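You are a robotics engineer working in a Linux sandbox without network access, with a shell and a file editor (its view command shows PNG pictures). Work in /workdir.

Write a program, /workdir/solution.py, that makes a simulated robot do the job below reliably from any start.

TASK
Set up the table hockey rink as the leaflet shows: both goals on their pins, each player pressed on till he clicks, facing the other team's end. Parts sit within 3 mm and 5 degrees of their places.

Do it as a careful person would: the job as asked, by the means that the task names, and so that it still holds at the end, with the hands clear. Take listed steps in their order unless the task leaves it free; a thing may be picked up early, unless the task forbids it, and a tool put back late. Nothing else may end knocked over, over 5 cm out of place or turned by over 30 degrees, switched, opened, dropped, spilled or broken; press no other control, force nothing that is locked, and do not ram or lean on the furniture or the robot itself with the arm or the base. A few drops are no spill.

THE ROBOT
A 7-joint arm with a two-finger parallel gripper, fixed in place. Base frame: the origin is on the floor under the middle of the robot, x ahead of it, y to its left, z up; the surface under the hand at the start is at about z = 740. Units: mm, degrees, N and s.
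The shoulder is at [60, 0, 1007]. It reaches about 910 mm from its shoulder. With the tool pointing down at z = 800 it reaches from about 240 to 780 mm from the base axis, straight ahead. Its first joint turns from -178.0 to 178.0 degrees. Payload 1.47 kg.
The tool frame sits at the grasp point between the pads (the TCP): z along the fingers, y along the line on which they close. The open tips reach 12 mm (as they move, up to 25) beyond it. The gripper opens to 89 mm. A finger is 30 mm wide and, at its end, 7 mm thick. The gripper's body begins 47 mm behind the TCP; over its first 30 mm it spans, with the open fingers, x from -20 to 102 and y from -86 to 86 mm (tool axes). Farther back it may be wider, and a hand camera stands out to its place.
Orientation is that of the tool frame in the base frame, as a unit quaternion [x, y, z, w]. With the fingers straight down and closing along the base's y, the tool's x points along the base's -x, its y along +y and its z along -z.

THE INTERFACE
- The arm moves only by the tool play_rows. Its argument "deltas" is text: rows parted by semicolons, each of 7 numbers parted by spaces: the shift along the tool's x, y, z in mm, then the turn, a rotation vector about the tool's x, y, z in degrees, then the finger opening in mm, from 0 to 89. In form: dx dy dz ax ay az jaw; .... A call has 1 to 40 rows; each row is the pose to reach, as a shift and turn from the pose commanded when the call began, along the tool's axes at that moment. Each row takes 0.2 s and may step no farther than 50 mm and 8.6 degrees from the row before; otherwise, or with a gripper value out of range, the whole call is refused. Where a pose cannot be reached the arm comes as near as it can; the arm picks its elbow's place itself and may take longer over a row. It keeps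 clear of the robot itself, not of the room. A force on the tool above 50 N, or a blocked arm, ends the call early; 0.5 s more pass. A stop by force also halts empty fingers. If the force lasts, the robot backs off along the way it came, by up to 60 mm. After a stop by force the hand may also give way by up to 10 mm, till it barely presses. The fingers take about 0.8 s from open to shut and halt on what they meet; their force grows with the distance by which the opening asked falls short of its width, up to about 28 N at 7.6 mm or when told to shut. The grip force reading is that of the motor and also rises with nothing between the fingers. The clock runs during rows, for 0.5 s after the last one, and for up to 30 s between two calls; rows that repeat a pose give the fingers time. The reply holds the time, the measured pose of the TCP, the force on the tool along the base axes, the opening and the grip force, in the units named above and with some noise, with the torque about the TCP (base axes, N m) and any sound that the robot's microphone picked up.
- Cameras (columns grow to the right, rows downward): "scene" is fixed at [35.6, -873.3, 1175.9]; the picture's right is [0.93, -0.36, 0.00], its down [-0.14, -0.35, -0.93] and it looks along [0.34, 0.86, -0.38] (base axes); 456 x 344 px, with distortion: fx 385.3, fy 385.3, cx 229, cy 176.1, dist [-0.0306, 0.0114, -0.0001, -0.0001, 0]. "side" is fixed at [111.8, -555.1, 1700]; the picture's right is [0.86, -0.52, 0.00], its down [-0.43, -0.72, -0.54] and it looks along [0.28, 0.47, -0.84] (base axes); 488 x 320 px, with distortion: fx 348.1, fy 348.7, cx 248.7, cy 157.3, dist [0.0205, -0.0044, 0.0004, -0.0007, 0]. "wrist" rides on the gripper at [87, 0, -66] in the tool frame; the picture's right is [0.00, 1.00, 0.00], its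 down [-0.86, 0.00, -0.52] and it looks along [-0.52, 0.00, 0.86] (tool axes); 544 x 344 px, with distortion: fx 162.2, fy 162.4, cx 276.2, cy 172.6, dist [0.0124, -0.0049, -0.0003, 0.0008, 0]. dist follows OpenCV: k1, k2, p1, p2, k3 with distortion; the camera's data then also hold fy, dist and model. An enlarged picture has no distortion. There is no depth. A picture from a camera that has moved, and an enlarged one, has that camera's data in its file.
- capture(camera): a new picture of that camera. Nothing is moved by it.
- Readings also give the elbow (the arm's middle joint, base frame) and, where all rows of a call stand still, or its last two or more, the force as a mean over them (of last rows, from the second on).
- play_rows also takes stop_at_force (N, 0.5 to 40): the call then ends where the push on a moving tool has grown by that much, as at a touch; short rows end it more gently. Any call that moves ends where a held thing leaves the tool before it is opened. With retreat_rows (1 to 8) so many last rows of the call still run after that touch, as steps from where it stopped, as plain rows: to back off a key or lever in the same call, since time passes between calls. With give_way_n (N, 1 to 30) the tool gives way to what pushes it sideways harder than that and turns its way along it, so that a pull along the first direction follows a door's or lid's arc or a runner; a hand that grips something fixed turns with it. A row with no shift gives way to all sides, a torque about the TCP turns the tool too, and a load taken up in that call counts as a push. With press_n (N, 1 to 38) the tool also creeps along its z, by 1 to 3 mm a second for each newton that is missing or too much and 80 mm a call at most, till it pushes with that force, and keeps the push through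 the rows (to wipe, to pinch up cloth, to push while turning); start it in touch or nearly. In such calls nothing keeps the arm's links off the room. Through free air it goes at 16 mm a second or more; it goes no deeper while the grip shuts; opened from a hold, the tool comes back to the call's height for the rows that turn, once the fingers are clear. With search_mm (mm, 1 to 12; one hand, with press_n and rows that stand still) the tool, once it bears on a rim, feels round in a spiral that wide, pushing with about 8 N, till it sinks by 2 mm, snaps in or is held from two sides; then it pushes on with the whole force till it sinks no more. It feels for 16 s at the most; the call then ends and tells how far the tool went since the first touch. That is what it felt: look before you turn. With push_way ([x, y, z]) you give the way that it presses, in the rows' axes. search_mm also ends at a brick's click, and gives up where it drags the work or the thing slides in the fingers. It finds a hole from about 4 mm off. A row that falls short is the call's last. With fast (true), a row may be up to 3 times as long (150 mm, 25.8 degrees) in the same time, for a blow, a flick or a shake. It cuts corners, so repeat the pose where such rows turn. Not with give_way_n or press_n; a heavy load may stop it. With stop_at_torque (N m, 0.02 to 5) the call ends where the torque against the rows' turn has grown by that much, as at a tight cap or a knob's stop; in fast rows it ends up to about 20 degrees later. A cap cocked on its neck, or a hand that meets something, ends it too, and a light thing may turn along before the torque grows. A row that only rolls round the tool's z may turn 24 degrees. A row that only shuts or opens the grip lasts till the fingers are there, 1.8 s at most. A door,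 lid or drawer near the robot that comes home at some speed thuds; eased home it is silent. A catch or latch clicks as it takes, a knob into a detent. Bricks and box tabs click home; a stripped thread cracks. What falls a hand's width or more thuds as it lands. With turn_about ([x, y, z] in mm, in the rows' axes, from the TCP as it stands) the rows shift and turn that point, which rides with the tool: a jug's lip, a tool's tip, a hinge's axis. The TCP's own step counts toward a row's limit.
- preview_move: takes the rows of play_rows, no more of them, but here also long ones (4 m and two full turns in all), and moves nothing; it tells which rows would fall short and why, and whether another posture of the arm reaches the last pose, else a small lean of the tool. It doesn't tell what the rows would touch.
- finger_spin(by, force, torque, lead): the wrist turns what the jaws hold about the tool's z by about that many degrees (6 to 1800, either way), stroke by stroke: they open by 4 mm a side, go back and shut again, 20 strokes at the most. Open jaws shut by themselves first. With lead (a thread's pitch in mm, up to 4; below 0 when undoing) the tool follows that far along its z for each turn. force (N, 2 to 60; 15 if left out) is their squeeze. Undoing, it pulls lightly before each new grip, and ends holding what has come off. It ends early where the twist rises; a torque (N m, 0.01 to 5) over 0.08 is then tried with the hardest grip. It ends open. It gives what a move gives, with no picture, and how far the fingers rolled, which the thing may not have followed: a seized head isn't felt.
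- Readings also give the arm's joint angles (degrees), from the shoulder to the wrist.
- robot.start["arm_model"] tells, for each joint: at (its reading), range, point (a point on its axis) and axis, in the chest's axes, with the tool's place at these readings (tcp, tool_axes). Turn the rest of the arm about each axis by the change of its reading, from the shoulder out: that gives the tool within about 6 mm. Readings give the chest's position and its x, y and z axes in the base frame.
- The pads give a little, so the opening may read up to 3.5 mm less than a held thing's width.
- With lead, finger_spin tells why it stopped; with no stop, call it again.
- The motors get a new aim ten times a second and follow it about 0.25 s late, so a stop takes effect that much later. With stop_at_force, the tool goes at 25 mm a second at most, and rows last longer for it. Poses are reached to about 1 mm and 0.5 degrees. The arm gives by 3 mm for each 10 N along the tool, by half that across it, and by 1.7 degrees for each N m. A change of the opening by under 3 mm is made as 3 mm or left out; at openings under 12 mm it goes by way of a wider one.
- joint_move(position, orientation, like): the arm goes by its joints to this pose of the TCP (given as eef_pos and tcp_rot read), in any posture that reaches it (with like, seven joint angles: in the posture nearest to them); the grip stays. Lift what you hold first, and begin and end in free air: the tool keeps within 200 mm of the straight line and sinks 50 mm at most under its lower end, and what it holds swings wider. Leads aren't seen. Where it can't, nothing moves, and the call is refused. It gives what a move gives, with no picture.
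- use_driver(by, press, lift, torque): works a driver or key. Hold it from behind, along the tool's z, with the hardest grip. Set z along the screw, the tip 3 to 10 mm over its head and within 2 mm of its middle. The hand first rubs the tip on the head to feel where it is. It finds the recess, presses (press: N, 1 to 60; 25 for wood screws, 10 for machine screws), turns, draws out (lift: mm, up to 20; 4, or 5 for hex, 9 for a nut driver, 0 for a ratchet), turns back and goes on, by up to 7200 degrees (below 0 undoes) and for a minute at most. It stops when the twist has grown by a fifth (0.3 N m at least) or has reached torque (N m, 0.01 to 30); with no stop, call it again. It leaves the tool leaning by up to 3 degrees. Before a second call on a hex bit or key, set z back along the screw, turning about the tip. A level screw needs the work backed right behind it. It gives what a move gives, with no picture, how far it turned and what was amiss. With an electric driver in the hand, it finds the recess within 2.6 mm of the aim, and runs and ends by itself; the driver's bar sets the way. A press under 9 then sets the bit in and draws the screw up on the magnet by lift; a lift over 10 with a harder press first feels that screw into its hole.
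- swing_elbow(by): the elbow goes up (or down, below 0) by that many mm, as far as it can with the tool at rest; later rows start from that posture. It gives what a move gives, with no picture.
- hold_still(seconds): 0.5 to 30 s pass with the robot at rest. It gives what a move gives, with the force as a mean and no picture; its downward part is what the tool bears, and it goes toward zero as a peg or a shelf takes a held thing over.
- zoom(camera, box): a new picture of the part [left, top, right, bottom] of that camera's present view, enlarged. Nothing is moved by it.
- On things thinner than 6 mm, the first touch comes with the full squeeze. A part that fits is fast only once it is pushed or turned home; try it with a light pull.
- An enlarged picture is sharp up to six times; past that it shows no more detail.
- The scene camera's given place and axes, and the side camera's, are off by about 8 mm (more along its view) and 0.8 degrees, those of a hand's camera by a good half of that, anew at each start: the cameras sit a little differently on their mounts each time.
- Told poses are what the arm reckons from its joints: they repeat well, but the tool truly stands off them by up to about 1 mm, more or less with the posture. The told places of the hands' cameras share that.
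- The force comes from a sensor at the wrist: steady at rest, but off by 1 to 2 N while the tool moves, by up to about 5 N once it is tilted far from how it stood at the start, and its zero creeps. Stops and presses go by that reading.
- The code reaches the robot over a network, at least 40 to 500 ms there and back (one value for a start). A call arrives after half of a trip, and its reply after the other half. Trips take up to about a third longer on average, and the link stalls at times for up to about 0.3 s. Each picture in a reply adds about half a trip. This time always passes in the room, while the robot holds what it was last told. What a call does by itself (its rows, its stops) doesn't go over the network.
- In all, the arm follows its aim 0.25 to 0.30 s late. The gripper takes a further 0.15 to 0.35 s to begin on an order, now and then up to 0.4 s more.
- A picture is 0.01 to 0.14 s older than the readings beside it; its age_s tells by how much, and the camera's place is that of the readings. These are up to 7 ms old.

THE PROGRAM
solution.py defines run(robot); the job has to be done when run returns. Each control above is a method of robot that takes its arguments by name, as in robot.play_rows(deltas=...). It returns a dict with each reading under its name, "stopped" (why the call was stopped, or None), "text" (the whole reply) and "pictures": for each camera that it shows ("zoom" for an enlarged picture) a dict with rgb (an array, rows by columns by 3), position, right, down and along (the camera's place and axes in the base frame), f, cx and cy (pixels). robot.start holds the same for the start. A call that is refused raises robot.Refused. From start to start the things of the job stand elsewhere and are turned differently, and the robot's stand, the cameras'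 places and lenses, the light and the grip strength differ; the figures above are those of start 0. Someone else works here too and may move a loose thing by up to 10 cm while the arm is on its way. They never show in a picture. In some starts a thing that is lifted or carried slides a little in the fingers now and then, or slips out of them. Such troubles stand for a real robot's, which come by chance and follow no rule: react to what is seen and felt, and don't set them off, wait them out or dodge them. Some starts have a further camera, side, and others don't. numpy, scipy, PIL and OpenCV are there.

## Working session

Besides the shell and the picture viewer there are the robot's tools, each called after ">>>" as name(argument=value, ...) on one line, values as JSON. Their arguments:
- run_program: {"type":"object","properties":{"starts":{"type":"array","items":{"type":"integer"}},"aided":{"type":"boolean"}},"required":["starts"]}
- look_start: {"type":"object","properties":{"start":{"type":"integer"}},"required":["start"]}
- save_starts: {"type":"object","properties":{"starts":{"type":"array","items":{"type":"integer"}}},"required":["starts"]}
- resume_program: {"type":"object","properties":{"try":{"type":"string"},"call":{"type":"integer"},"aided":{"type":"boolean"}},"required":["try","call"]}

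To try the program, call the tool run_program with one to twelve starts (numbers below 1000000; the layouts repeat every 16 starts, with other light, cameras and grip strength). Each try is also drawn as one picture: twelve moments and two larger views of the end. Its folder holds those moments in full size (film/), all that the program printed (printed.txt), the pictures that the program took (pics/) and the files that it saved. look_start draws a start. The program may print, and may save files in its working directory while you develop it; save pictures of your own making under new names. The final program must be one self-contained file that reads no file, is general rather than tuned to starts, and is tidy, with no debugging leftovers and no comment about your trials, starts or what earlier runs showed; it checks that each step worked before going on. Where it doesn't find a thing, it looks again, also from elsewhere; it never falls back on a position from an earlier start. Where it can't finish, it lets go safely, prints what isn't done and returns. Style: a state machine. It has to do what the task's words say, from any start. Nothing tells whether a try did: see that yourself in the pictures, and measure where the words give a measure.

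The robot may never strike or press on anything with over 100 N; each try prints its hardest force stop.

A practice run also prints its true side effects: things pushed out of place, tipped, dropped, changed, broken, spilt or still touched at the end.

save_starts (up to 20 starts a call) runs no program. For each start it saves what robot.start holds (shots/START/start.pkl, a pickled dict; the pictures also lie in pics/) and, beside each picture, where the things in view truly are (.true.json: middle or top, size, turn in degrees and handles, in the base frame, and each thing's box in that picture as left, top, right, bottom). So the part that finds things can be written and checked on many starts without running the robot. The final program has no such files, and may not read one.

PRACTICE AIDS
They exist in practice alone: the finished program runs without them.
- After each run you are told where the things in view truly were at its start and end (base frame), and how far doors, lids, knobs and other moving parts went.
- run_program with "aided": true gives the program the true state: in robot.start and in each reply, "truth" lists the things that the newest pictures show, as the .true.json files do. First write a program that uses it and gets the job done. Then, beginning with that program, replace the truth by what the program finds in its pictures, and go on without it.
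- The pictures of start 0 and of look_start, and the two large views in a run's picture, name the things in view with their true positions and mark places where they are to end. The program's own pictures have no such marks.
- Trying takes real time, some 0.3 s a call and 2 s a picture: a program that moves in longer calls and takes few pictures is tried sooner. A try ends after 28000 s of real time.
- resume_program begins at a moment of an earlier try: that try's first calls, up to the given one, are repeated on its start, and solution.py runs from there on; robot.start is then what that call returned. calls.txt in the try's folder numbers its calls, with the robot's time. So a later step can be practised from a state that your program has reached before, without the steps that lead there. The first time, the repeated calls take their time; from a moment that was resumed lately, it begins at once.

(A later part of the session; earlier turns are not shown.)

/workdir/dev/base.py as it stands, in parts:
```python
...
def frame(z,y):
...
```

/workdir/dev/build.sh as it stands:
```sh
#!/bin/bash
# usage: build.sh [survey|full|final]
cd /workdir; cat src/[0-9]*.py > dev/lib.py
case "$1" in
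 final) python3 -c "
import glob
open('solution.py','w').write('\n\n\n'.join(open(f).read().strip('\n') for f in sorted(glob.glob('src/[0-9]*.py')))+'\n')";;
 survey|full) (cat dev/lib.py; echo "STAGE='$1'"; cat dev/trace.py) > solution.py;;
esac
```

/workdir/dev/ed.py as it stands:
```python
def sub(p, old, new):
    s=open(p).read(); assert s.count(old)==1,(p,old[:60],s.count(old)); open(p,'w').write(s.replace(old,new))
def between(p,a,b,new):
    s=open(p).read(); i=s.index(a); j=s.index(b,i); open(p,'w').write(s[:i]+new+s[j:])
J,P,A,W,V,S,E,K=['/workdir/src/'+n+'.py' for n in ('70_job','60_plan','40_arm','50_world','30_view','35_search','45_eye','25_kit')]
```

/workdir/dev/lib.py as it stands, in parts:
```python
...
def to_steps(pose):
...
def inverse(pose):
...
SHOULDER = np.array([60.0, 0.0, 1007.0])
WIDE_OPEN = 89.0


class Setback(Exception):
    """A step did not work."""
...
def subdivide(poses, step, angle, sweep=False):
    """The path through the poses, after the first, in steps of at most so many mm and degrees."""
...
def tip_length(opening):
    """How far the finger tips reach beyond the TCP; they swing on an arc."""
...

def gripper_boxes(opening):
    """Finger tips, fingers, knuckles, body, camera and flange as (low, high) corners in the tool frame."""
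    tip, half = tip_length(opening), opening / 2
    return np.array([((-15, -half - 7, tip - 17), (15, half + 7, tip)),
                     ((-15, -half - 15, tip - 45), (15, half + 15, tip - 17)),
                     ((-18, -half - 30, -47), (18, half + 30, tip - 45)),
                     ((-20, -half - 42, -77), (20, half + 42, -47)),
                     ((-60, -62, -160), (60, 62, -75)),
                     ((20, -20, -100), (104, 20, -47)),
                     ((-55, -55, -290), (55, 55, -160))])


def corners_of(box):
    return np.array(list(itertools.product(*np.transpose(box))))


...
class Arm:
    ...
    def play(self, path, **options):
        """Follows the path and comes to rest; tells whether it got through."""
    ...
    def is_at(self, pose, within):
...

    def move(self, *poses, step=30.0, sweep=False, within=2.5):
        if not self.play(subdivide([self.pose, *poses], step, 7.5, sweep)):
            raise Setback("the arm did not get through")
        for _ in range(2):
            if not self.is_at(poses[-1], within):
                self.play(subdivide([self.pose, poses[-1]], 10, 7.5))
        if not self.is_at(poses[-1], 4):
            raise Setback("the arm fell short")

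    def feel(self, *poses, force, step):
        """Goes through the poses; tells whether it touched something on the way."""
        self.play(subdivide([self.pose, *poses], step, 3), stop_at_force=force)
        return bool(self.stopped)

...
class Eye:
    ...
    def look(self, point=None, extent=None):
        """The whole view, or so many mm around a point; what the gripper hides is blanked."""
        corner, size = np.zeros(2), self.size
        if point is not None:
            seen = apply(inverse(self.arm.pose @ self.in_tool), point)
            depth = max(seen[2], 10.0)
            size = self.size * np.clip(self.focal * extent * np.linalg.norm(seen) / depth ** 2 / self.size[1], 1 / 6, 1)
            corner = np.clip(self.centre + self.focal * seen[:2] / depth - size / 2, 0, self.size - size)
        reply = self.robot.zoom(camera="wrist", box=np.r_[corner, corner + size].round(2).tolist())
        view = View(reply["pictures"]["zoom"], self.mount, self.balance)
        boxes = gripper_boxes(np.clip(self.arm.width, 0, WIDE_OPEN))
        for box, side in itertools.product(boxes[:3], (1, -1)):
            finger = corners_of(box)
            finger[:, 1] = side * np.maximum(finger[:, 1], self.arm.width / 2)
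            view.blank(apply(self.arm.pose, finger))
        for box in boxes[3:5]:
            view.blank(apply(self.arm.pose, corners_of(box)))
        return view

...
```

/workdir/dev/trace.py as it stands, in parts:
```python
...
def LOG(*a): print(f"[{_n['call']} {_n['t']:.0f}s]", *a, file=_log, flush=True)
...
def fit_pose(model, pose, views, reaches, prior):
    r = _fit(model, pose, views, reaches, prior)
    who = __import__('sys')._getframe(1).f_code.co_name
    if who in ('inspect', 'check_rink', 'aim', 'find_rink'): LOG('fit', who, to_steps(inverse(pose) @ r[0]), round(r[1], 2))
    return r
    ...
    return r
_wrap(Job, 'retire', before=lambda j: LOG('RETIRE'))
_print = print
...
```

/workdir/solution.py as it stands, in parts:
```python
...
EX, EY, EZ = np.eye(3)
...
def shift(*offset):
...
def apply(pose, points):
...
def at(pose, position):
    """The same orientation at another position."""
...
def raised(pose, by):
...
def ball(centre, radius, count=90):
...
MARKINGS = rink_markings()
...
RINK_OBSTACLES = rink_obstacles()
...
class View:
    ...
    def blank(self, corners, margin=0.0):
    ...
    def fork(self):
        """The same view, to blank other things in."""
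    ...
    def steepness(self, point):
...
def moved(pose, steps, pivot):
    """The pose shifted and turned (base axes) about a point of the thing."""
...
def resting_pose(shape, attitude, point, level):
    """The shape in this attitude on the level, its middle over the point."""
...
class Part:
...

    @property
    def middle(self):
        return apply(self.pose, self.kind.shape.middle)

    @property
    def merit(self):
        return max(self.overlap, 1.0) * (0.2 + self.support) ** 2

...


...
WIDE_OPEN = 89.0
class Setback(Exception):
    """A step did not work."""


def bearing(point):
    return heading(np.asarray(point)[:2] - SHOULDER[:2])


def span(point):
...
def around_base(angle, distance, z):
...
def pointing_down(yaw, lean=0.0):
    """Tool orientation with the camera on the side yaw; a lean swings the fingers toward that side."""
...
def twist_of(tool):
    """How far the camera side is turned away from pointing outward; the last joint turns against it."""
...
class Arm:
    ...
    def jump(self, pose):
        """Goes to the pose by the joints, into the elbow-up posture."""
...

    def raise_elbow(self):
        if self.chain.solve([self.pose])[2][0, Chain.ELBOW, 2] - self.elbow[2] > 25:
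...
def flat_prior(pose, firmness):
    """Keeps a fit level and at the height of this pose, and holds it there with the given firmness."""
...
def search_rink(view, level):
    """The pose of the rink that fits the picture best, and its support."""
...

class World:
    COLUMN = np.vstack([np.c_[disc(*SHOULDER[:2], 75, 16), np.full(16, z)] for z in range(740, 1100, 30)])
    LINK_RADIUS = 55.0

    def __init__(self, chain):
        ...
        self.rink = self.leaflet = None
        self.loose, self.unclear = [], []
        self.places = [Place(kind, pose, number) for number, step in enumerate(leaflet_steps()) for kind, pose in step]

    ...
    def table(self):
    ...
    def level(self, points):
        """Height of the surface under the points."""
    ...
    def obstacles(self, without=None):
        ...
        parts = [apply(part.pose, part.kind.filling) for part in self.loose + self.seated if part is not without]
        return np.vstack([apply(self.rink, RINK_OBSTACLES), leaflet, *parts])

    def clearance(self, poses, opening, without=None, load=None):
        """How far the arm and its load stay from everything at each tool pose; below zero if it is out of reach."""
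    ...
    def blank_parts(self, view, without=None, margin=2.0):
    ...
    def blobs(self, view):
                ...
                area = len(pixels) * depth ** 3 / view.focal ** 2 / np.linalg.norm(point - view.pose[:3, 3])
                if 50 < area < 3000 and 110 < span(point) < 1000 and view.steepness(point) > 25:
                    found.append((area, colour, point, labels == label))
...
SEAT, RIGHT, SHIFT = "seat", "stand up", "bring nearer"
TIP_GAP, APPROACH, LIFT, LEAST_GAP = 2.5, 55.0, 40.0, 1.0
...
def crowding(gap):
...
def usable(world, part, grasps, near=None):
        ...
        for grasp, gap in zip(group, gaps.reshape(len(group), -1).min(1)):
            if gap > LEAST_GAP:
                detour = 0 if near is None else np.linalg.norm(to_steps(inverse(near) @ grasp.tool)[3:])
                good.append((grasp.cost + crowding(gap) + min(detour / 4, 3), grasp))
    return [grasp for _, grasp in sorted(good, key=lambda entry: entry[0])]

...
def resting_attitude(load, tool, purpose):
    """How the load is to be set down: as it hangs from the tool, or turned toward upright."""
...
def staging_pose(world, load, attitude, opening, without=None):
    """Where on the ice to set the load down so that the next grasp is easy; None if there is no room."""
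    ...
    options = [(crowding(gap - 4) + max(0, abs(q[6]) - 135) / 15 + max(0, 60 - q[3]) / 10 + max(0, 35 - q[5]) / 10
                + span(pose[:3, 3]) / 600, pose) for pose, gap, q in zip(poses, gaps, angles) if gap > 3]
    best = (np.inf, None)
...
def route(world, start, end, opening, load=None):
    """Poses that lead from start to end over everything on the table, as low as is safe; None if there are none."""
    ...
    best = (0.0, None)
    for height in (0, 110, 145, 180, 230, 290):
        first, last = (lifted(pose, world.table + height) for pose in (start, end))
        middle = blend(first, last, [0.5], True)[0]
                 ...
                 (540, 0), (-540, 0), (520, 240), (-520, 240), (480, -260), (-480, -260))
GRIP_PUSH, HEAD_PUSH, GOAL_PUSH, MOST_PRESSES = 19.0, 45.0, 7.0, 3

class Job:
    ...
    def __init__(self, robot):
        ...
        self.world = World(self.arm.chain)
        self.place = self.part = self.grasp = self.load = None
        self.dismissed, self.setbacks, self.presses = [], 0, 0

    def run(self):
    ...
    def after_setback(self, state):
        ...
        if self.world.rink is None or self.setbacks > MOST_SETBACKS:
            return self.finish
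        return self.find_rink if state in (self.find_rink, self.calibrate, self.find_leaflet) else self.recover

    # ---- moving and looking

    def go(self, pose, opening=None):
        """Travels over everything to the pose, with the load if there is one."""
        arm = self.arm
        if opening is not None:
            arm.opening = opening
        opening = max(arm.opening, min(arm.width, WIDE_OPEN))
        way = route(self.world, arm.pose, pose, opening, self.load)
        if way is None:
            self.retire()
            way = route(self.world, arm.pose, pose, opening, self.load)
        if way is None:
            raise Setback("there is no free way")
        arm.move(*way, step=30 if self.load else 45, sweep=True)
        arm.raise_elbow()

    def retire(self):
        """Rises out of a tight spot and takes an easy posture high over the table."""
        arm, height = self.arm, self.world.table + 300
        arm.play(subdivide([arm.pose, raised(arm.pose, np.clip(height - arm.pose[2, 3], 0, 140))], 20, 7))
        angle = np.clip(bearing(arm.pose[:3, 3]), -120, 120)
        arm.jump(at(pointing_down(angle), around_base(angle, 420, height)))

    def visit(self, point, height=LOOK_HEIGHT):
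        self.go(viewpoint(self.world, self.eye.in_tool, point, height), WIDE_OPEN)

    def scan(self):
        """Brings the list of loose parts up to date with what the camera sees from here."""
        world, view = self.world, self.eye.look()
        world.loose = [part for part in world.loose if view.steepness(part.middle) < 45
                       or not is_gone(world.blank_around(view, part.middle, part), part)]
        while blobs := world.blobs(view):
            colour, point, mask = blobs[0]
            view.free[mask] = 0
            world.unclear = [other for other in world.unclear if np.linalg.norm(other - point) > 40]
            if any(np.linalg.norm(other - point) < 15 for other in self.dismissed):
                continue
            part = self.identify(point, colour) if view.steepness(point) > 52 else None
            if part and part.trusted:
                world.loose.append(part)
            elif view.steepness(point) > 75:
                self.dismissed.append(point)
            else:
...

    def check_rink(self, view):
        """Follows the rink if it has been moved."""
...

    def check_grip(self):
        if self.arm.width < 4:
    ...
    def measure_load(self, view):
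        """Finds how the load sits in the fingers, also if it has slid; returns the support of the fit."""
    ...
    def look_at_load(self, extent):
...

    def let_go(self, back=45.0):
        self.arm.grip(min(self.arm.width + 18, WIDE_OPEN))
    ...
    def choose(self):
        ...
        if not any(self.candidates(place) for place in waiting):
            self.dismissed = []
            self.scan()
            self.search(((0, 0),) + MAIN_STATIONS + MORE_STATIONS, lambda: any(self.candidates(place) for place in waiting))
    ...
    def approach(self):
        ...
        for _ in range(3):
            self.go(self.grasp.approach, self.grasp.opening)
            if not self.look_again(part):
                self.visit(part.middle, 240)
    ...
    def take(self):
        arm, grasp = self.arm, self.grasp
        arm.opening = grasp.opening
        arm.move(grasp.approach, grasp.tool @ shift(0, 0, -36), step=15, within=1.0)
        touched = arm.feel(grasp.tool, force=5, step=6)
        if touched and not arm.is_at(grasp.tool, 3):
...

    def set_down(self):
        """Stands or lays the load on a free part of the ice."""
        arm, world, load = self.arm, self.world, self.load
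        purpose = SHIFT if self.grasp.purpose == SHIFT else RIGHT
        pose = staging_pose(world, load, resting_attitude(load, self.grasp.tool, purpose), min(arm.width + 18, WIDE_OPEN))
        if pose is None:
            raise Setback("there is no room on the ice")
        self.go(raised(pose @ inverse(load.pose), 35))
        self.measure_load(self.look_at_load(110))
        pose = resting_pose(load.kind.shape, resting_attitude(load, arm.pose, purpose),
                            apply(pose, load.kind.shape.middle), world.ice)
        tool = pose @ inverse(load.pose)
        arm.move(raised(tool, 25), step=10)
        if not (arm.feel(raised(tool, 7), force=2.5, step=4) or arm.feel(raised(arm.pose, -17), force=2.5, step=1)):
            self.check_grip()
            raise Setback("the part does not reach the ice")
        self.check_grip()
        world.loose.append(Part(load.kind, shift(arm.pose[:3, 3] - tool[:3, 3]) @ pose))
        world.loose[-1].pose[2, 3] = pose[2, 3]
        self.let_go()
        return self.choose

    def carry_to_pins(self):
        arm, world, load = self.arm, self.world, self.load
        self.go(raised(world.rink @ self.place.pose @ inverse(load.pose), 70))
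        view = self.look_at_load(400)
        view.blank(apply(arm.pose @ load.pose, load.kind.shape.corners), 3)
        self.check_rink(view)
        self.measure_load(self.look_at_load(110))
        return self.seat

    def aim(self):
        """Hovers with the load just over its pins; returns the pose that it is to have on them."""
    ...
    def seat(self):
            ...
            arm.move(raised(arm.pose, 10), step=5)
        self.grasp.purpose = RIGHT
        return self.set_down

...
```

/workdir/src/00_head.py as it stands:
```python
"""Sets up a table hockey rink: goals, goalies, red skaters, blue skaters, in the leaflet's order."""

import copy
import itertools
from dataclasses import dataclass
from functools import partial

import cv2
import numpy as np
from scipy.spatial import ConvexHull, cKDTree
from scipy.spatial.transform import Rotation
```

```bash
cd /workdir/dev && python3 - <<'EOF'
from ed import *
between(A,"def gripper_boxes(","def corners_of(",'''def gripper_boxes(opening):
    """Finger tips, fingers, knuckles, links, body (two), back box, camera and flange as (low, high) in the tool frame."""
    tip, half = tip_length(opening), opening / 2
    return np.array([((-15, -half - 7, tip - 17), (15, half + 7, tip)),
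                     ((-15, -half - 15, tip - 45), (15, half + 15, tip - 17)),
                     ((-18, -half - 30, -47), (18, half + 30, tip - 45)),
                     ((-20, -half - 42, -97), (20, half + 42, -47)),
                     ((-26, -49, -85), (26, 49, -47)),
                     ((-39, -50, -160), (39, 50, -85)),
                     ((-58, -20, -130), (-25, 20, -84)),
                     ((20, -19, -138), (105, 19, -57)),
                     ((-56, -56, -290), (56, 56, -160))])


''')
sub(E,"for box in boxes[3:5]:","for box in boxes[3:6]:")
sub(A,"WIDE_OPEN = 89.0\n","WIDE_OPEN, BUMP_FORCE = 89.0, 9.0\n")
between(A,"    def move(self","    def feel(self",'''    def follow(self, path, guarded=False):
        """Follows a path that should be free; after a bump it goes back a little the way it came."""
        trail = [self.pose] + path
        through = self.play(path, **({"stop_at_force": BUMP_FORCE} if guarded else {}))
        if np.linalg.norm(self.force) > BUMP_FORCE or "force" in str(self.stopped):
            trail = subdivide(trail, 6, 1.5)
            here = int(np.argmin([np.linalg.norm(to_steps(inverse(self.pose) @ pose)) for pose in trail]))
            self.play(subdivide([self.pose, *trail[max(here - 5, 0):here + 1][::-1]], 6, 1.5))
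            raise Setback("the hand touched something")
        if not through:
            raise Setback("the part has slipped out" if self.stopped and self.width < 4 else "the arm fell short")

    def move(self, *poses, step=30.0, within=2.5):
        self.follow(subdivide([self.pose, *poses], step, 7.5))
        self.settle(poses[-1], within)

    def settle(self, pose, within):
        for _ in range(2):
            if not self.is_at(pose, within):
                self.follow(subdivide([self.pose, pose], 10, 7.5))
        if not self.is_at(pose, 4):
            raise Setback("the arm fell short")

''')
EOF
grep -h "TOUCH\|STOP" ../runs/012_start9/trace.txt | cut -c1-330 | head -8; grep -rh "as much as was asked" ../runs/*/calls.txt ../runs/*/printed.txt 2>/dev/null | head -3 | cut -c1-400; head -c 900 ../runs/012_start9/calls.txt; cat ../runs/012_start1/printed.txt | head
```

```text
[56 105s]     play_ [575.2 -39.1 816.6] w 65.9 F [0.  0.  0.1] q [-143, -28, 135, 116, 29, 48, -113] TOUCH 
[117 214s]     play_ [709.  477.5 798.6] w 88.0 F [-2.6  0.1  4.9] q [-147, -64, 175, 63, 91, 37, -110] STOP stopped in row 10: the force on the tool passed its limit at 50 N (the readings are from after the stop); the commanded pose is now the measured one 
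[128 234s]     play_ [698.7 469.4 784.7] w 88.0 F [-9.5 -3.6 20.4] q [-138, -65, 157, 67, 108, 49, -116] STOP stopped in row 6: the force on the tool passed its limit at 193 N (the readings are from after the stop); the commanded pose is now the measured one 
[135 247s]     play_ [714.4 493.1 800.3] w 88.0 F [-10.8 -13.6  29.8] q [-143, -67, 169, 58, 94, 40, -108] STOP stopped in row 5: the force on the tool passed its limit at 50 N (the readings are from after the stop); the commanded pose is now the measured one 
[143 261s]     play_ [715.2 491.7 801. ] w 88.0 F [-27.6 -32.4  58.6] q [-143, -67, 168, 58, 95, 40, -108] STOP stopped in row 5: the force on the tool passed its limit at 50 N (the readings are from after the stop); the commanded pose is now the measured one 
[163 296s]     play_ [716.6 492.7 796.9] w 88.0 F [-18.6 -20.1  24.2] q [-141, -68, 165, 57, 96, 40, -107] STOP stopped in row 4: the force on the tool passed its limit at 52 N (the readings are from after the stop); the commanded pose is now the measured one 
in -0.7 43.9 [492.8 179.6 816.5] w 66.0 F [-2.61  0.11 10.38] stopped in row 3: the force on the tool changed by as much as was asked; the commanded pose now lies on the row's line, as far along as the tool got ["stopped in row 3: the force on the tool changed by as much as was asked; the commanded pose now lies on the row's line, as far along as the tool got"]
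set -0.4 97.0 [437.8 412.8 796.3] w 21.6 F [0.7 0.3 1.4] stopped in row 8: the force on the tool changed by as much as was asked; the commanded pose now lies on the row's line, as far along as the tool got ['stops so far: 1, the hardest at 50 N', "stopped in row 8: the force on the tool changed by as much as was asked; the commanded pose now lies on the row's line, as far along as the tool got"]
1 3.5 s joint_move
2 5.0 s play_rows
3 5.3 s zoom
4 6.4 s zoom
5 9.3 s play_rows
6 9.7 s zoom
7 14.0 s play_rows
8 14.3 s zoom
9 17.5 s play_rows
10 17.8 s zoom
11 23.6 s play_rows
12 24.0 s zoom
13 27.4 s play_rows
14 27.7 s zoom
15 32.6 s play_rows
16 34.6 s swing_elbow
17 34.9 s zoom
18 36.0 s zoom
19 39.5 s play_rows
20 39.8 s zoom
21 40.3 s zoom
22 42.2 s zoom
23 46.3 s play_rows
24 46.7 s zoom
25 47.2 s zoom
26 49.1 s zoom
27 54.3 s play_rows
28 56.1 s swing_elbow
29 56.4 s zoom
30 56.9 s zoom
31 58.9 s zoom
32 63.9 s play_rows
33 65.2 s swing_elbow
34 65.5 s zoom
35 66.0 s zoom
36 68.0 s zoom
37 70.0 s zoom
38 74.4 s play_rows
39 74.8 s zoom
40 75.3 s zoom
41 79.9 s play_rows
42 81.2 s swing_elbow
43 81.5 s zoom
44 82.0 s zoom
45 84.1 s play_rows
46 86.8 s play_rows
47 89.1 s play_rows
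48 91.2 s play_rows
49 91.5 s zoom
50 95.3 s play_rows
51 95.6 s zoom
52 96.1 s zoom
53 98.6 s pThe rink is set up. setbacks 1
```

```bash
cd /workdir/dev && python3 - <<'EOF'
from ed import *
between(A,"    def follow(self","    def move(self",'''    def follow(self, path, guarded=False):
        """Follows a path that should be free; after a bump it goes back a little the way it came."""
        trail = [self.pose] + path
        through = self.play(path, **({"stop_at_force": BUMP_FORCE} if guarded else {}))
        if "left the tool" in str(self.stopped):
            raise Setback("the part has slipped out")
        if self.stopped or np.linalg.norm(self.force) > BUMP_FORCE:
            trail = subdivide(trail, 6, 1.5)
            here = int(np.argmin([np.linalg.norm(to_steps(inverse(self.pose) @ pose)) for pose in trail]))
            self.play(subdivide([self.pose, *trail[max(here - 5, 0):here + 1][::-1]], 6, 1.5))
            raise Setback("the hand touched something")
        if not through:
            raise Shortfall("the arm fell short")

''')
sub(A,"""        if not self.is_at(pose, 4):
            raise Setback("the arm fell short")""","""        if not self.is_at(pose, 4):
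            raise Shortfall("the arm fell short")""")
sub(A,'''    """A step did not work."""
''','''    """A step did not work."""


class Shortfall(Setback):
    """The arm does not get there from its present posture."""
''')
sub(A,'''    def raise_elbow(self):''','''    @property
    def is_turned_over(self):
        """Whether the shoulder joints have gone round, so that the first nears its end straight ahead."""
        return abs(self.angles[2]) > 90

    def raise_elbow(self):''')

# world
sub(W,"self.loose, self.unclear = [], []\n","self.loose, self.unclear, self.unknown, self.failed = [], [], [], []\n")
sub(W,'''class World:
''','''class World:
    """Loose parts, spots that need a closer look, spots with unknown things, and tool poses that failed."""

''')
sub(W,'''        return np.vstack([apply(self.rink, RINK_OBSTACLES), leaflet, *parts])
''','''        others = [ball(point + 15 * EZ, 25) for point in self.unknown]
        return np.vstack([apply(self.rink, RINK_OBSTACLES), leaflet, *parts, *others])

    def failures(self, tool):
        return sum(np.abs(to_steps(inverse(other) @ tool)).max() < 10 for other in self.failed)
''')
sub(W,"if 50 < area < 3000 and 110 < span(point) < 1000 and view.steepness(point) > 25:",
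"""nearby = np.all(np.abs(apply(inverse(self.rink), point)[:2]) < (700, 480))
                if 50 < area < 3000 and nearby and 110 < span(point) < 1000 and view.steepness(point) > 25:""")

# plan
sub(P,"""            if gap > LEAST_GAP:
                detour = 0 if near is None else np.linalg.norm(to_steps(inverse(near) @ grasp.tool)[3:])
                good.append((grasp.cost + crowding(gap) + min(detour / 4, 3), grasp))""",
"""            if gap > LEAST_GAP and (failures := world.failures(grasp.tool)) < 2:
                detour = 0 if near is None else np.linalg.norm(to_steps(inverse(near) @ grasp.tool)[3:])
                good.append((grasp.cost + crowding(gap) + min(detour / 4, 3) + 4 * failures, grasp))""")
sub(P,"""                + span(pose[:3, 3]) / 600, pose) for pose, gap, q in zip(poses, gaps, angles) if gap > 3]""",
"""                + span(pose[:3, 3]) / 600 + 4 * world.failures(tool), pose)
               for pose, tool, gap, q in zip(poses, tools, gaps, angles) if gap > 3]""")
sub(P,"    for height in (0, 110, 145, 180, 230, 290):\n","    for height in (0, 110, 145, 180, 230, 290)[int(np.linalg.norm(end[:2, 3] - start[:2, 3]) > 60):]:\n")

# job
sub(J,"GRIP_PUSH, HEAD_PUSH","TIGHT_GAP = 20.0\nGRIP_PUSH, HEAD_PUSH")
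sub(J,"""        self.place = self.part = self.grasp = self.load = None
        self.dismissed, self.setbacks, self.presses = [], 0, 0
""","""        self.place = self.part = self.grasp = self.load = self.aimed_at = None
        self.setbacks = self.presses = 0
""")
sub(J,"""            return self.finish
        return self.find_rink if""","""            return self.finish
        if state in (self.approach, self.take, self.set_down):
            self.world.failed.append(self.aimed_at)
        return self.find_rink if""")
between(J,"    def go(self","    def visit(self",'''    def go(self, pose, opening=None):
        """Travels over everything to the pose, with the load if there is one."""
        if opening is not None:
            self.arm.opening = opening
        if self.arm.is_turned_over and not self.load:
            self.retire(twist_of(pose))
        try:
            self.travel(pose)
        except Shortfall:
            self.retire(twist_of(pose))
            self.travel(pose)
        self.arm.raise_elbow()

    def travel(self, pose):
        """Goes fast where there is room, and slowly and by feel where there is little."""
        arm = self.arm
        opening = max(arm.opening, min(arm.width, WIDE_OPEN))
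        way = route(self.world, arm.pose, pose, opening, self.load)
        if way is None:
            raise Shortfall("there is no free way")
        path = subdivide([arm.pose, *way], 30 if self.load else 45, 7.5, sweep=True)
        tight = self.world.clearance(path, opening, load=self.load) < TIGHT_GAP
        for guarded, stretch in itertools.groupby(zip(tight, path), key=lambda entry: entry[0]):
            arm.follow([step for _, step in stretch], guarded)
        arm.settle(pose, 2.5)

    def retire(self, twist):
        """Rises out of a tight spot and takes the plain elbow-up posture high over the table."""
        arm, height = self.arm, self.world.table + 300
        angle = np.clip(bearing(arm.pose[:3, 3]), -120, 120)
        spot = around_base(angle, 420, height)
        try:
            self.travel(at(pointing_down(angle + twist_of(arm.pose)), spot))
        except Shortfall:
            arm.play(subdivide([arm.pose, raised(arm.pose, np.clip(height - arm.pose[2, 3], 0, 140))], 20, 7))
        with contextlib.suppress(self.robot.Refused):
            arm.jump(at(pointing_down(angle + np.clip(twist, -150, 150)), spot))
        arm.play([arm.pose])

''')
sub('/workdir/src/00_head.py',"import copy\n","import contextlib\nimport copy\n")
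sub(J,"for other in self.dismissed):","for other in world.unknown):")
sub(J,"self.dismissed.append(point)","world.unknown.append(point)")
sub(J,"""            self.dismissed = []
            self.scan()""","""            world.unknown = []
            self.scan()""")
between(J,"    def check_rink(self","    def check_grip(",'''    def rink_has_moved(self, view):
        """Checks the rink's pose against the view, and follows it if it has been moved."""
        world, before = self.world, self.world.rink
        view = world.blank_parts(view.fork())
        pose, support = fit_pose(MARKINGS, world.rink, [view], (6, 3, 1.5), flat_prior(world.rink, 0))
        if support < 0.3:
            found, found_support = search_rink(view, world.ice)
            if found_support > support + 0.15:
                world.rink = found
        elif np.abs(to_steps(inverse(world.rink) @ pose)).max() > 2.5:
            world.rink = pose
        return world.rink is not before

''')
sub(J,"        self.check_rink(view)\n        for place","        self.rink_has_moved(view)\n        for place")
sub(J,'''    def let_go(self''','''    def carry(self, pose):
        """Brings the load to a tool pose over the rink; tells whether the rink is still where it was."""
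        self.go(pose)
        view = self.look_at_load(400)
        view.blank(apply(self.arm.pose @ self.load.pose, self.load.kind.shape.corners), 3)
        self.measure_load(self.look_at_load(110))
        return not self.rink_has_moved(view)

    def let_go(self''')
sub(J,"""            self.go(self.grasp.approach, self.grasp.opening)
""","""            self.aimed_at = self.grasp.tool
            self.go(self.grasp.approach, self.grasp.opening)
""")
sub(J,"""        arm.opening = grasp.opening
        arm.move(grasp.approach, grasp.tool @ shift(0, 0, -36), step=15, within=1.0)
""","""        arm.opening, self.aimed_at = grasp.opening, grasp.tool
        arm.move(grasp.approach, step=15, within=1.0)
""")
between(J,"    def set_down(self","    def aim(self",'''    def set_down(self):
        """Stands or lays the load on a free part of the ice or, failing that, back where it was."""
        arm, world, load, purpose = self.arm, self.world, self.load, self.grasp.purpose
        pose = staging_pose(world, load, resting_attitude(load, self.grasp.tool, purpose), min(arm.width + 18, WIDE_OPEN))
        if pose is None:
            world.failed.append(self.grasp.tool)
            purpose, pose = SHIFT, self.grasp.tool @ load.pose
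        self.aimed_at, spot = pose @ inverse(load.pose), apply(pose, load.kind.shape.middle)
        if not self.carry(raised(self.aimed_at, 35)):
            return self.set_down
        pose = resting_pose(load.kind.shape, resting_attitude(load, arm.pose, purpose), spot, float(world.level(spot)))
        tool = pose @ inverse(load.pose)
        arm.move(raised(tool, 25), step=10)
        if not arm.feel(raised(tool, 7), force=2.5, step=4):
            arm.feel(raised(arm.pose, -22), force=2.5, step=1)
        self.check_grip()
        world.loose.append(Part(load.kind, shift(arm.pose[:2, 3] - tool[:2, 3], 0) @ pose))
        self.let_go()
        return self.choose

    def carry_to_pins(self):
        hover = raised(self.world.rink @ self.place.pose @ inverse(self.load.pose), 70)
        return self.seat if self.carry(hover) else self.carry_to_pins

''')
sub(J,"""        self.grasp.purpose = RIGHT
        return self.set_down""","""        return self.set_down""")
sub(J,"        self.dismissed = []\n        self.visit(lost)","        self.world.unknown = []\n        self.visit(lost)")
sub('trace.py',"'check_rink'","'rink_has_moved'")
sub('trace.py',"before=lambda j: LOG('RETIRE'))","before=lambda j, t: LOG('RETIRE', j.arm.angles))")
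EOF
./build.sh full; python3 -c "import ast;ast.parse(open('/workdir/solution.py').read())"; grep -n "dismissed\|check_rink" ../src/*; (OMP_NUM_THREADS=1 python3 tplan2.py 012_start{0,1,2,3,4,5} > /tmp/p1 &  OMP_NUM_THREADS=1 python3 tplan2.py 012_start{6,7,8,9,10,11} > /tmp/p2; wait); cat /tmp/p1 /tmp/p2 | sed -E 's/\|[rb][gs][0-9]+:(st[01]\/[0-9]+ )?(se[01]\/[0-9]+ )?//g'
```

```text
012_start0 gg605:se0/40 |gg337:se0/47 st2/13 se0/30  19s
012_start1 gg743:br9/33 se0/27 |gg706:se0/33 st2/2 se0/31 st2/20 se0/23 st2/9 se0/26  24s
012_start2 gg861:br13/25 se0/29 |gg702:se0/47 br9/20 st0/11 se0/32  23s
012_start3 gg540:se0/47 |gg739:br9/32 se0/32 st2/13 se0/29  23s
012_start4 gg508:se0/31 |gg746:br9/33 se0/20 st2/12 se0/33 st2/10 se0/28  25s
012_start5 gg527:se0/22 |gg733:br9/34 se0/17 st2/20 se0/22  22s
012_start6 gg816:br10/30 se0/25 |gg697:se0/42 br12/4 st0/19 se0/26 st2/6 se0/26  22s
012_start7 gg572:se1/33 |gg657:se0/47 br13/2 st0/19 se0/31  20s
012_start8 gg735:br9/33 se0/21 |gg799:br10/19 se0/18 br14/13 st0/19 se0/35  26s
012_start9 gg853:br15/24 se0/29 |gg671:se0/44  19s
012_start10 gg712:se0/47 |gg795:br10/30 se0/19 st2/19 se0/22 br9/20 st0/8 se0/27  24s
012_start11 gg755:br10/11 se0/20 |gg693:se0/33 st2/21 se0/35 br8/20 st0/8 se0/22  25s
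```

```bash
cd /workdir/dev && python3 - <<'EOF'
from ed import *
sub(J,'''"""Brings the load to a tool pose over the rink; tells whether the rink is still where it was."""''','''"""Brings the load to a tool pose over the rink and checks both the rink and the load from there."""''')
sub(J,'''        self.measure_load(self.look_at_load(110))
        return not self.rink_has_moved(view)
''','''        if self.rink_has_moved(view):
            raise Setback("the rink has been moved")
        self.measure_load(self.look_at_load(110))
''')
sub(J,'''        if not self.carry(raised(self.aimed_at, 35)):
            return self.set_down
''','''        self.carry(raised(self.aimed_at, 35))
''')
sub(J,'''        hover = raised(self.world.rink @ self.place.pose @ inverse(self.load.pose), 70)
        return self.seat if self.carry(hover) else self.carry_to_pins
''','''        self.carry(raised(self.world.rink @ self.place.pose @ inverse(self.load.pose), 70))
        return self.seat
''')
EOF
./build.sh full
```

```text
(no output)
```

>>> run_program(starts=[3,6,9,28,29,30,31,24])

```text
start 3: the program ran to its end; ended at 1249 s after 625 calls; force stops 0; side effects: none; picture: runs/015_start3/film.png
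truly, at the start (base frame, mm): table hockey rink middle [446.0, -114.0, 767.0], turned -90.0 degrees; hockey goal middle [486.0, 331.0, 762.0], turned 41.0 degrees; hockey goal middle [602.0, -501.0, 762.0], turned -166.0 degrees; red hockey goalie middle [432.0, -489.0, 752.0], turned 177.0 degrees; red hockey skater middle [587.0, 246.0, 754.0], turned -107.0 degrees; red hockey skater middle [256.0, 168.0, 754.0], turned 11.0 degrees; red hockey skater middle [228.0, -515.0, 754.0], turned -47.0 degrees; blue hockey goalie middle [242.0, 13.0, 752.0], turned -4.0 degrees; blue hockey skater middle [334.0, -513.0, 751.0], turned -103.0 degrees; blue hockey skater middle [267.0, -400.0, 751.0], turned -77.0 degrees; blue hockey skater middle [405.0, 246.0, 751.0], turned -26.0 degrees; leaflet middle [754.0, -237.0, 873.0], turned -91.0 degrees
truly, at the end (base frame, mm): table hockey rink middle [446.0, -114.0, 767.0], turned -90.0 degrees; hockey goal middle [446.0, -309.0, 796.0], turned 90.0 degrees; hockey goal middle [446.0, 82.0, 796.0], turned -90.0 degrees; red hockey goalie middle [446.0, 41.0, 806.0], turned -92.0 degrees; red hockey skater middle [544.0, -206.0, 806.0], turned -89.0 degrees; red hockey skater middle [496.0, -36.0, 806.0], turned -89.0 degrees; red hockey skater middle [431.0, -86.0, 806.0], turned -89.0 degrees; blue hockey goalie middle [446.0, -268.0, 806.0], turned -88.0 degrees; blue hockey skater middle [396.0, -191.0, 806.0], turned -90.0 degrees; blue hockey skater middle [348.0, -21.0, 806.0], turned -90.0 degrees; blue hockey skater middle [460.0, -142.0, 806.0], turned -87.0 degrees; leaflet middle [754.0, -237.0, 873.0], turned -91.0 degrees
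The rink is set up. setbacks 0

start 6: the program ran to its end; ended at 1034 s after 584 calls; force stops 0; side effects: none; picture: runs/015_start6/film.png
truly, at the start (base frame, mm): table hockey rink middle [392.0, 357.0, 767.0], turned -45.0 degrees; hockey goal middle [329.0, 771.0, 762.0], turned -48.0 degrees; hockey goal middle [737.0, 164.0, 762.0], turned 109.0 degrees; red hockey goalie middle [570.0, 17.0, 752.0], turned 6.0 degrees; red hockey skater middle [90.0, 586.0, 754.0], turned -165.0 degrees; red hockey skater middle [143.0, 682.0, 754.0], turned 6.0 degrees; red hockey skater middle [654.0, 104.0, 754.0], turned 66.0 degrees; blue hockey goalie middle [162.0, 332.0, 752.0], turned -128.0 degrees; blue hockey skater middle [466.0, 19.0, 751.0], turned -34.0 degrees; blue hockey skater middle [621.0, 33.0, 751.0], turned 134.0 degrees; blue hockey skater middle [-2.0, 490.0, 751.0], turned 131.0 degrees; leaflet middle [639.0, 595.0, 873.0], turned -47.0 degrees
truly, at the end (base frame, mm): table hockey rink middle [392.0, 357.0, 767.0], turned -45.0 degrees; hockey goal middle [254.0, 495.0, 796.0], turned -45.0 degrees; hockey goal middle [531.0, 219.0, 796.0], turned 135.0 degrees; red hockey goalie middle [283.0, 466.0, 806.0], turned -46.0 degrees; red hockey skater middle [527.0, 361.0, 806.0], turned -45.0 degrees; red hockey skater middle [362.0, 366.0, 806.0], turned -45.0 degrees; red hockey skater middle [373.0, 448.0, 806.0], turned -45.0 degrees; blue hockey goalie middle [501.0, 248.0, 806.0], turned -43.0 degrees; blue hockey skater middle [258.0, 353.0, 806.0], turned -45.0 degrees; blue hockey skater middle [412.0, 267.0, 806.0], turned -45.0 degrees; blue hockey skater middle [423.0, 348.0, 806.0], turned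 -44.0 degrees; leaflet middle [639.0, 595.0, 873.0], turned -47.0 degrees
The rink is set up. setbacks 0

start 9: the program ran to its end; ended at 251 s after 123 calls; force stops 0; side effects: none; picture: runs/015_start9/film.png
truly, at the start (base frame, mm): table hockey rink middle [579.0, 162.0, 767.0], turned 89.0 degrees; hockey goal middle [726.0, 534.0, 762.0], turned -107.0 degrees; hockey goal middle [704.0, -195.0, 762.0], turned 22.0 degrees; red hockey goalie middle [364.0, -68.0, 752.0], turned 87.0 degrees; red hockey skater middle [383.0, 272.0, 754.0], turned 18.0 degrees; red hockey skater middle [374.0, 347.0, 754.0], turned -79.0 degrees; red hockey skater middle [495.0, -200.0, 754.0], turned 122.0 degrees; blue hockey goalie middle [548.0, 577.0, 752.0], turned -8.0 degrees; blue hockey skater middle [417.0, -220.0, 751.0], turned -132.0 degrees; blue hockey skater middle [354.0, 46.0, 751.0], turned 149.0 degrees; blue hockey skater middle [379.0, 462.0, 751.0], turned 104.0 degrees
truly, at the end (base frame, mm): table hockey rink middle [579.0, 162.0, 767.0], turned 89.0 degrees; hockey goal middle [639.0, 109.0, 796.0], turned -177.0 degrees; hockey goal middle [575.0, -33.0, 796.0], turned 89.0 degrees; red hockey goalie middle [364.0, -68.0, 752.0], turned 87.0 degrees; red hockey skater middle [383.0, 272.0, 754.0], turned 18.0 degrees; red hockey skater middle [374.0, 347.0, 754.0], turned -79.0 degrees; red hockey skater middle [495.0, -200.0, 754.0], turned 122.0 degrees; blue hockey goalie middle [548.0, 577.0, 752.0], turned -8.0 degrees; blue hockey skater middle [417.0, -220.0, 751.0], turned -132.0 degrees; blue hockey skater middle [354.0, 46.0, 751.0], turned 149.0 degrees; blue hockey skater middle [379.0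, 462.0, 751.0], turned 104.0 degrees; leaflet middle [857.0, 179.0, 873.0], turned -92.0 degrees
Not done: goal at (180, -0) on the rink; red goalie at (-158, 0) on the rink; blue goalie at (158, -0) on the rink; red skater at (85, 98) on the rink setbacks 1

start 28: the program ran to its end; ended at 990 s after 546 calls; force stops 0; side effects: none; picture: runs/015_start28/film.png
truly, at the start (base frame, mm): table hockey rink middle [470.0, 22.0, 767.0], turned -91.0 degrees; hockey goal middle [455.0, 468.0, 762.0], turned 46.0 degrees; hockey goal middle [422.0, -381.0, 762.0], turned -21.0 degrees; red hockey goalie middle [500.0, -378.0, 752.0], turned 78.0 degrees; red hockey skater middle [452.0, 359.0, 754.0], turned 92.0 degrees; red hockey skater middle [361.0, 372.0, 754.0], turned 117.0 degrees; red hockey skater middle [314.0, -395.0, 754.0], turned 155.0 degrees; blue hockey goalie middle [275.0, 361.0, 752.0], turned -71.0 degrees; blue hockey skater middle [258.0, -190.0, 751.0], turned 66.0 degrees; blue hockey skater middle [249.0, -387.0, 751.0], turned 68.0 degrees; blue hockey skater middle [275.0, 536.0, 751.0], turned 78.0 degrees; leaflet middle [756.0, 106.0, 873.0], turned -96.0 degrees
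truly, at the end (base frame, mm): table hockey rink middle [470.0, 22.0, 767.0], turned -91.0 degrees; hockey goal middle [473.0, 218.0, 796.0], turned -91.0 degrees; hockey goal middle [467.0, -173.0, 796.0], turned 89.0 degrees; red hockey goalie middle [473.0, 177.0, 806.0], turned -92.0 degrees; red hockey skater middle [567.0, -71.0, 806.0], turned -91.0 degrees; red hockey skater middle [522.0, 99.0, 806.0], turned -91.0 degrees; red hockey skater middle [456.0, 50.0, 806.0], turned -91.0 degrees; blue hockey goalie middle [468.0, -132.0, 806.0], turned -92.0 degrees; blue hockey skater middle [485.0, -6.0, 806.0], turned -91.0 degrees; blue hockey skater middle [419.0, -55.0, 806.0], turned -91.0 degrees; blue hockey skater middle [373.0, 116.0, 806.0], turned -90.0 degrees; leaflet middle [756.0, 106.0, 873.0], turned -96.0 degrees
The rink is set up. setbacks 0

start 29: the program ran to its end; ended at 1073 s after 618 calls; force stops 0; side effects: none; picture: runs/015_start29/film.png
truly, at the start (base frame, mm): table hockey rink middle [530.0, 25.0, 767.0], turned -90.0 degrees; hockey goal middle [467.0, 397.0, 762.0], turned -54.0 degrees; hockey goal middle [555.0, -341.0, 762.0], turned -124.0 degrees; red hockey goalie middle [346.0, -208.0, 752.0], turned 151.0 degrees; red hockey skater middle [351.0, 480.0, 754.0], turned 96.0 degrees; red hockey skater middle [322.0, 344.0, 754.0], turned -1.0 degrees; red hockey skater middle [380.0, -427.0, 751.0], turned 167.0 degrees; blue hockey goalie middle [564.0, 504.0, 752.0], turned 58.0 degrees; blue hockey skater middle [458.0, -317.0, 751.0], turned -120.0 degrees; blue hockey skater middle [457.0, -386.0, 751.0], turned -86.0 degrees; blue hockey skater middle [809.0, 224.0, 751.0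], turned -91.0 degrees
truly, at the end (base frame, mm): table hockey rink middle [530.0, 25.0, 767.0], turned -90.0 degrees; hockey goal middle [530.0, 221.0, 796.0], turned -90.0 degrees; hockey goal middle [530.0, -170.0, 796.0], turned 90.0 degrees; red hockey goalie middle [530.0, 180.0, 806.0], turned -91.0 degrees; red hockey skater middle [580.0, 103.0, 806.0], turned -90.0 degrees; red hockey skater middle [628.0, -67.0, 806.0], turned -90.0 degrees; red hockey skater middle [515.0, 53.0, 806.0], turned -90.0 degrees; blue hockey goalie middle [530.0, -129.0, 806.0], turned -90.0 degrees; blue hockey skater middle [432.0, 117.0, 806.0], turned -89.0 degrees; blue hockey skater middle [545.0, -3.0, 806.0], turned -90.0 degrees; blue hockey skater middle [480.0, -53.0, 806.0], turned -90.0 degrees; leaflet middle [872.0, -76.0, 873.0], turned -96.0 degrees
The rink is set up. setbacks 0

start 30: the program ran to its end; ended at 1364 s after 638 calls; force stops 0; side effects: none; picture: runs/015_start30/film.png
truly, at the start (base frame, mm): table hockey rink middle [459.0, 408.0, 767.0], turned -42.0 degrees; hockey goal middle [87.0, 652.0, 762.0], turned 6.0 degrees; hockey goal middle [785.0, 227.0, 762.0], turned -175.0 degrees; red hockey goalie middle [342.0, 226.0, 752.0], turned 14.0 degrees; red hockey skater middle [277.0, 301.0, 754.0], turned -79.0 degrees; red hockey skater middle [183.0, 694.0, 754.0], turned 55.0 degrees; red hockey skater middle [693.0, 135.0, 754.0], turned -57.0 degrees; blue hockey goalie middle [-5.0, 633.0, 752.0], turned -153.0 degrees; blue hockey skater middle [419.0, 140.0, 751.0], turned 101.0 degrees; blue hockey skater middle [615.0, 47.0, 751.0], turned -31.0 degrees; blue hockey skater middle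 [80.0, 499.0, 751.0], turned 19.0 degrees
truly, at the end (base frame, mm): table hockey rink middle [459.0, 408.0, 767.0], turned -42.0 degrees; hockey goal middle [605.0, 278.0, 796.0], turned 138.0 degrees; hockey goal middle [313.0, 537.0, 796.0], turned -41.0 degrees; red hockey goalie middle [344.0, 510.0, 806.0], turned -42.0 degrees; red hockey skater middle [434.0, 497.0, 806.0], turned -42.0 degrees; red hockey skater middle [593.0, 420.0, 806.0], turned -41.0 degrees; red hockey skater middle [429.0, 415.0, 806.0], turned -42.0 degrees; blue hockey goalie middle [574.0, 305.0, 806.0], turned -39.0 degrees; blue hockey skater middle [490.0, 400.0, 806.0], turned -41.0 degrees; blue hockey skater middle [325.0, 395.0, 806.0], turned -40.0 degrees; blue hockey skater middle [484.0, 318.0, 806.0], turned -40.0 degrees; leaflet middle [602.0, 680.0, 873.0], turned -39.0 degrees
The rink is set up. setbacks 0

start 31: the program ran to its end; ended at 1072 s after 588 calls; force stops 0; side effects: none; picture: runs/015_start31/film.png
truly, at the start (base frame, mm): table hockey rink middle [491.0, -20.0, 767.0], turned -90.0 degrees; hockey goal middle [348.0, 334.0, 762.0], turned -43.0 degrees; hockey goal middle [295.0, -361.0, 762.0], turned -162.0 degrees; red hockey goalie middle [339.0, -470.0, 752.0], turned 154.0 degrees; red hockey skater middle [454.0, 321.0, 754.0], turned -81.0 degrees; red hockey skater middle [586.0, 453.0, 754.0], turned -17.0 degrees; red hockey skater middle [593.0, -379.0, 754.0], turned 22.0 degrees; blue hockey goalie middle [549.0, 321.0, 752.0], turned 172.0 degrees; blue hockey skater middle [312.0, -41.0, 751.0], turned 162.0 degrees; blue hockey skater middle [408.0, -359.0, 751.0], turned -105.0 degrees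; blue hockey skater middle [314.0, 476.0, 751.0], turned 74.0 degrees
truly, at the end (base frame, mm): table hockey rink middle [492.0, -20.0, 767.0], turned -90.0 degrees; hockey goal middle [493.0, 175.0, 796.0], turned -90.0 degrees; hockey goal middle [490.0, -216.0, 796.0], turned 90.0 degrees; red hockey goalie middle [492.0, 134.0, 806.0], turned -92.0 degrees; red hockey skater middle [589.0, -113.0, 806.0], turned -90.0 degrees; red hockey skater middle [542.0, 57.0, 806.0], turned -90.0 degrees; red hockey skater middle [477.0, 8.0, 806.0], turned -90.0 degrees; blue hockey goalie middle [490.0, -175.0, 806.0], turned -90.0 degrees; blue hockey skater middle [441.0, -98.0, 806.0], turned -91.0 degrees; blue hockey skater middle [394.0, 72.0, 806.0], turned -90.0 degrees; blue hockey skater middle [506.0, -48.0, 806.0], turned -90.0 degrees; leaflet middle [771.0, 61.0, 873.0], turned -83.0 degrees
The rink is set up. setbacks 0

start 24: the program ran to its end; ended at 2556 s after 1408 calls; force stops 0; side effects: none; picture: runs/015_start24/film.png
truly, at the start (base frame, mm): table hockey rink middle [449.0, 295.0, 767.0], turned -42.0 degrees; hockey goal middle [336.0, 682.0, 762.0], turned 105.0 degrees; hockey goal middle [852.0, 105.0, 762.0], turned 130.0 degrees; red hockey goalie middle [704.0, 286.0, 752.0], turned -2.0 degrees; red hockey skater middle [178.0, 285.0, 754.0], turned -64.0 degrees; red hockey skater middle [192.0, 656.0, 754.0], turned -85.0 degrees; red hockey skater middle [655.0, -33.0, 754.0], turned 154.0 degrees; blue hockey goalie middle [73.0, 483.0, 752.0], turned 42.0 degrees; blue hockey skater middle [786.0, 13.0, 751.0], turned -160.0 degrees; blue hockey skater middle [588.0, -82.0, 751.0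], turned 64.0 degrees; blue hockey skater middle [81.0, 585.0, 751.0], turned 96.0 degrees
truly, at the end (base frame, mm): table hockey rink middle [395.0, 284.0, 767.0], turned -44.0 degrees; hockey goal middle [536.0, 148.0, 796.0], turned 136.0 degrees; hockey goal middle [254.0, 419.0, 796.0], turned -44.0 degrees; red hockey goalie middle [284.0, 391.0, 806.0], turned -45.0 degrees; red hockey skater middle [529.0, 291.0, 806.0], turned -43.0 degrees; red hockey skater middle [373.0, 374.0, 806.0], turned -44.0 degrees; red hockey skater middle [365.0, 292.0, 806.0], turned -44.0 degrees; blue hockey goalie middle [506.0, 177.0, 806.0], turned -43.0 degrees; blue hockey skater middle [248.0, 328.0, 806.0], turned -122.0 degrees; blue hockey skater middle [260.0, 277.0, 806.0], turned -43.0 degrees; blue hockey skater middle [81.0, 585.0, 751.0], turned 96.0 degrees
Not done: blue skater at (-85, -98) on the rink; blue skater at (85, -50) on the rink; blue skater at (35, 15) on the rink setbacks 15
```

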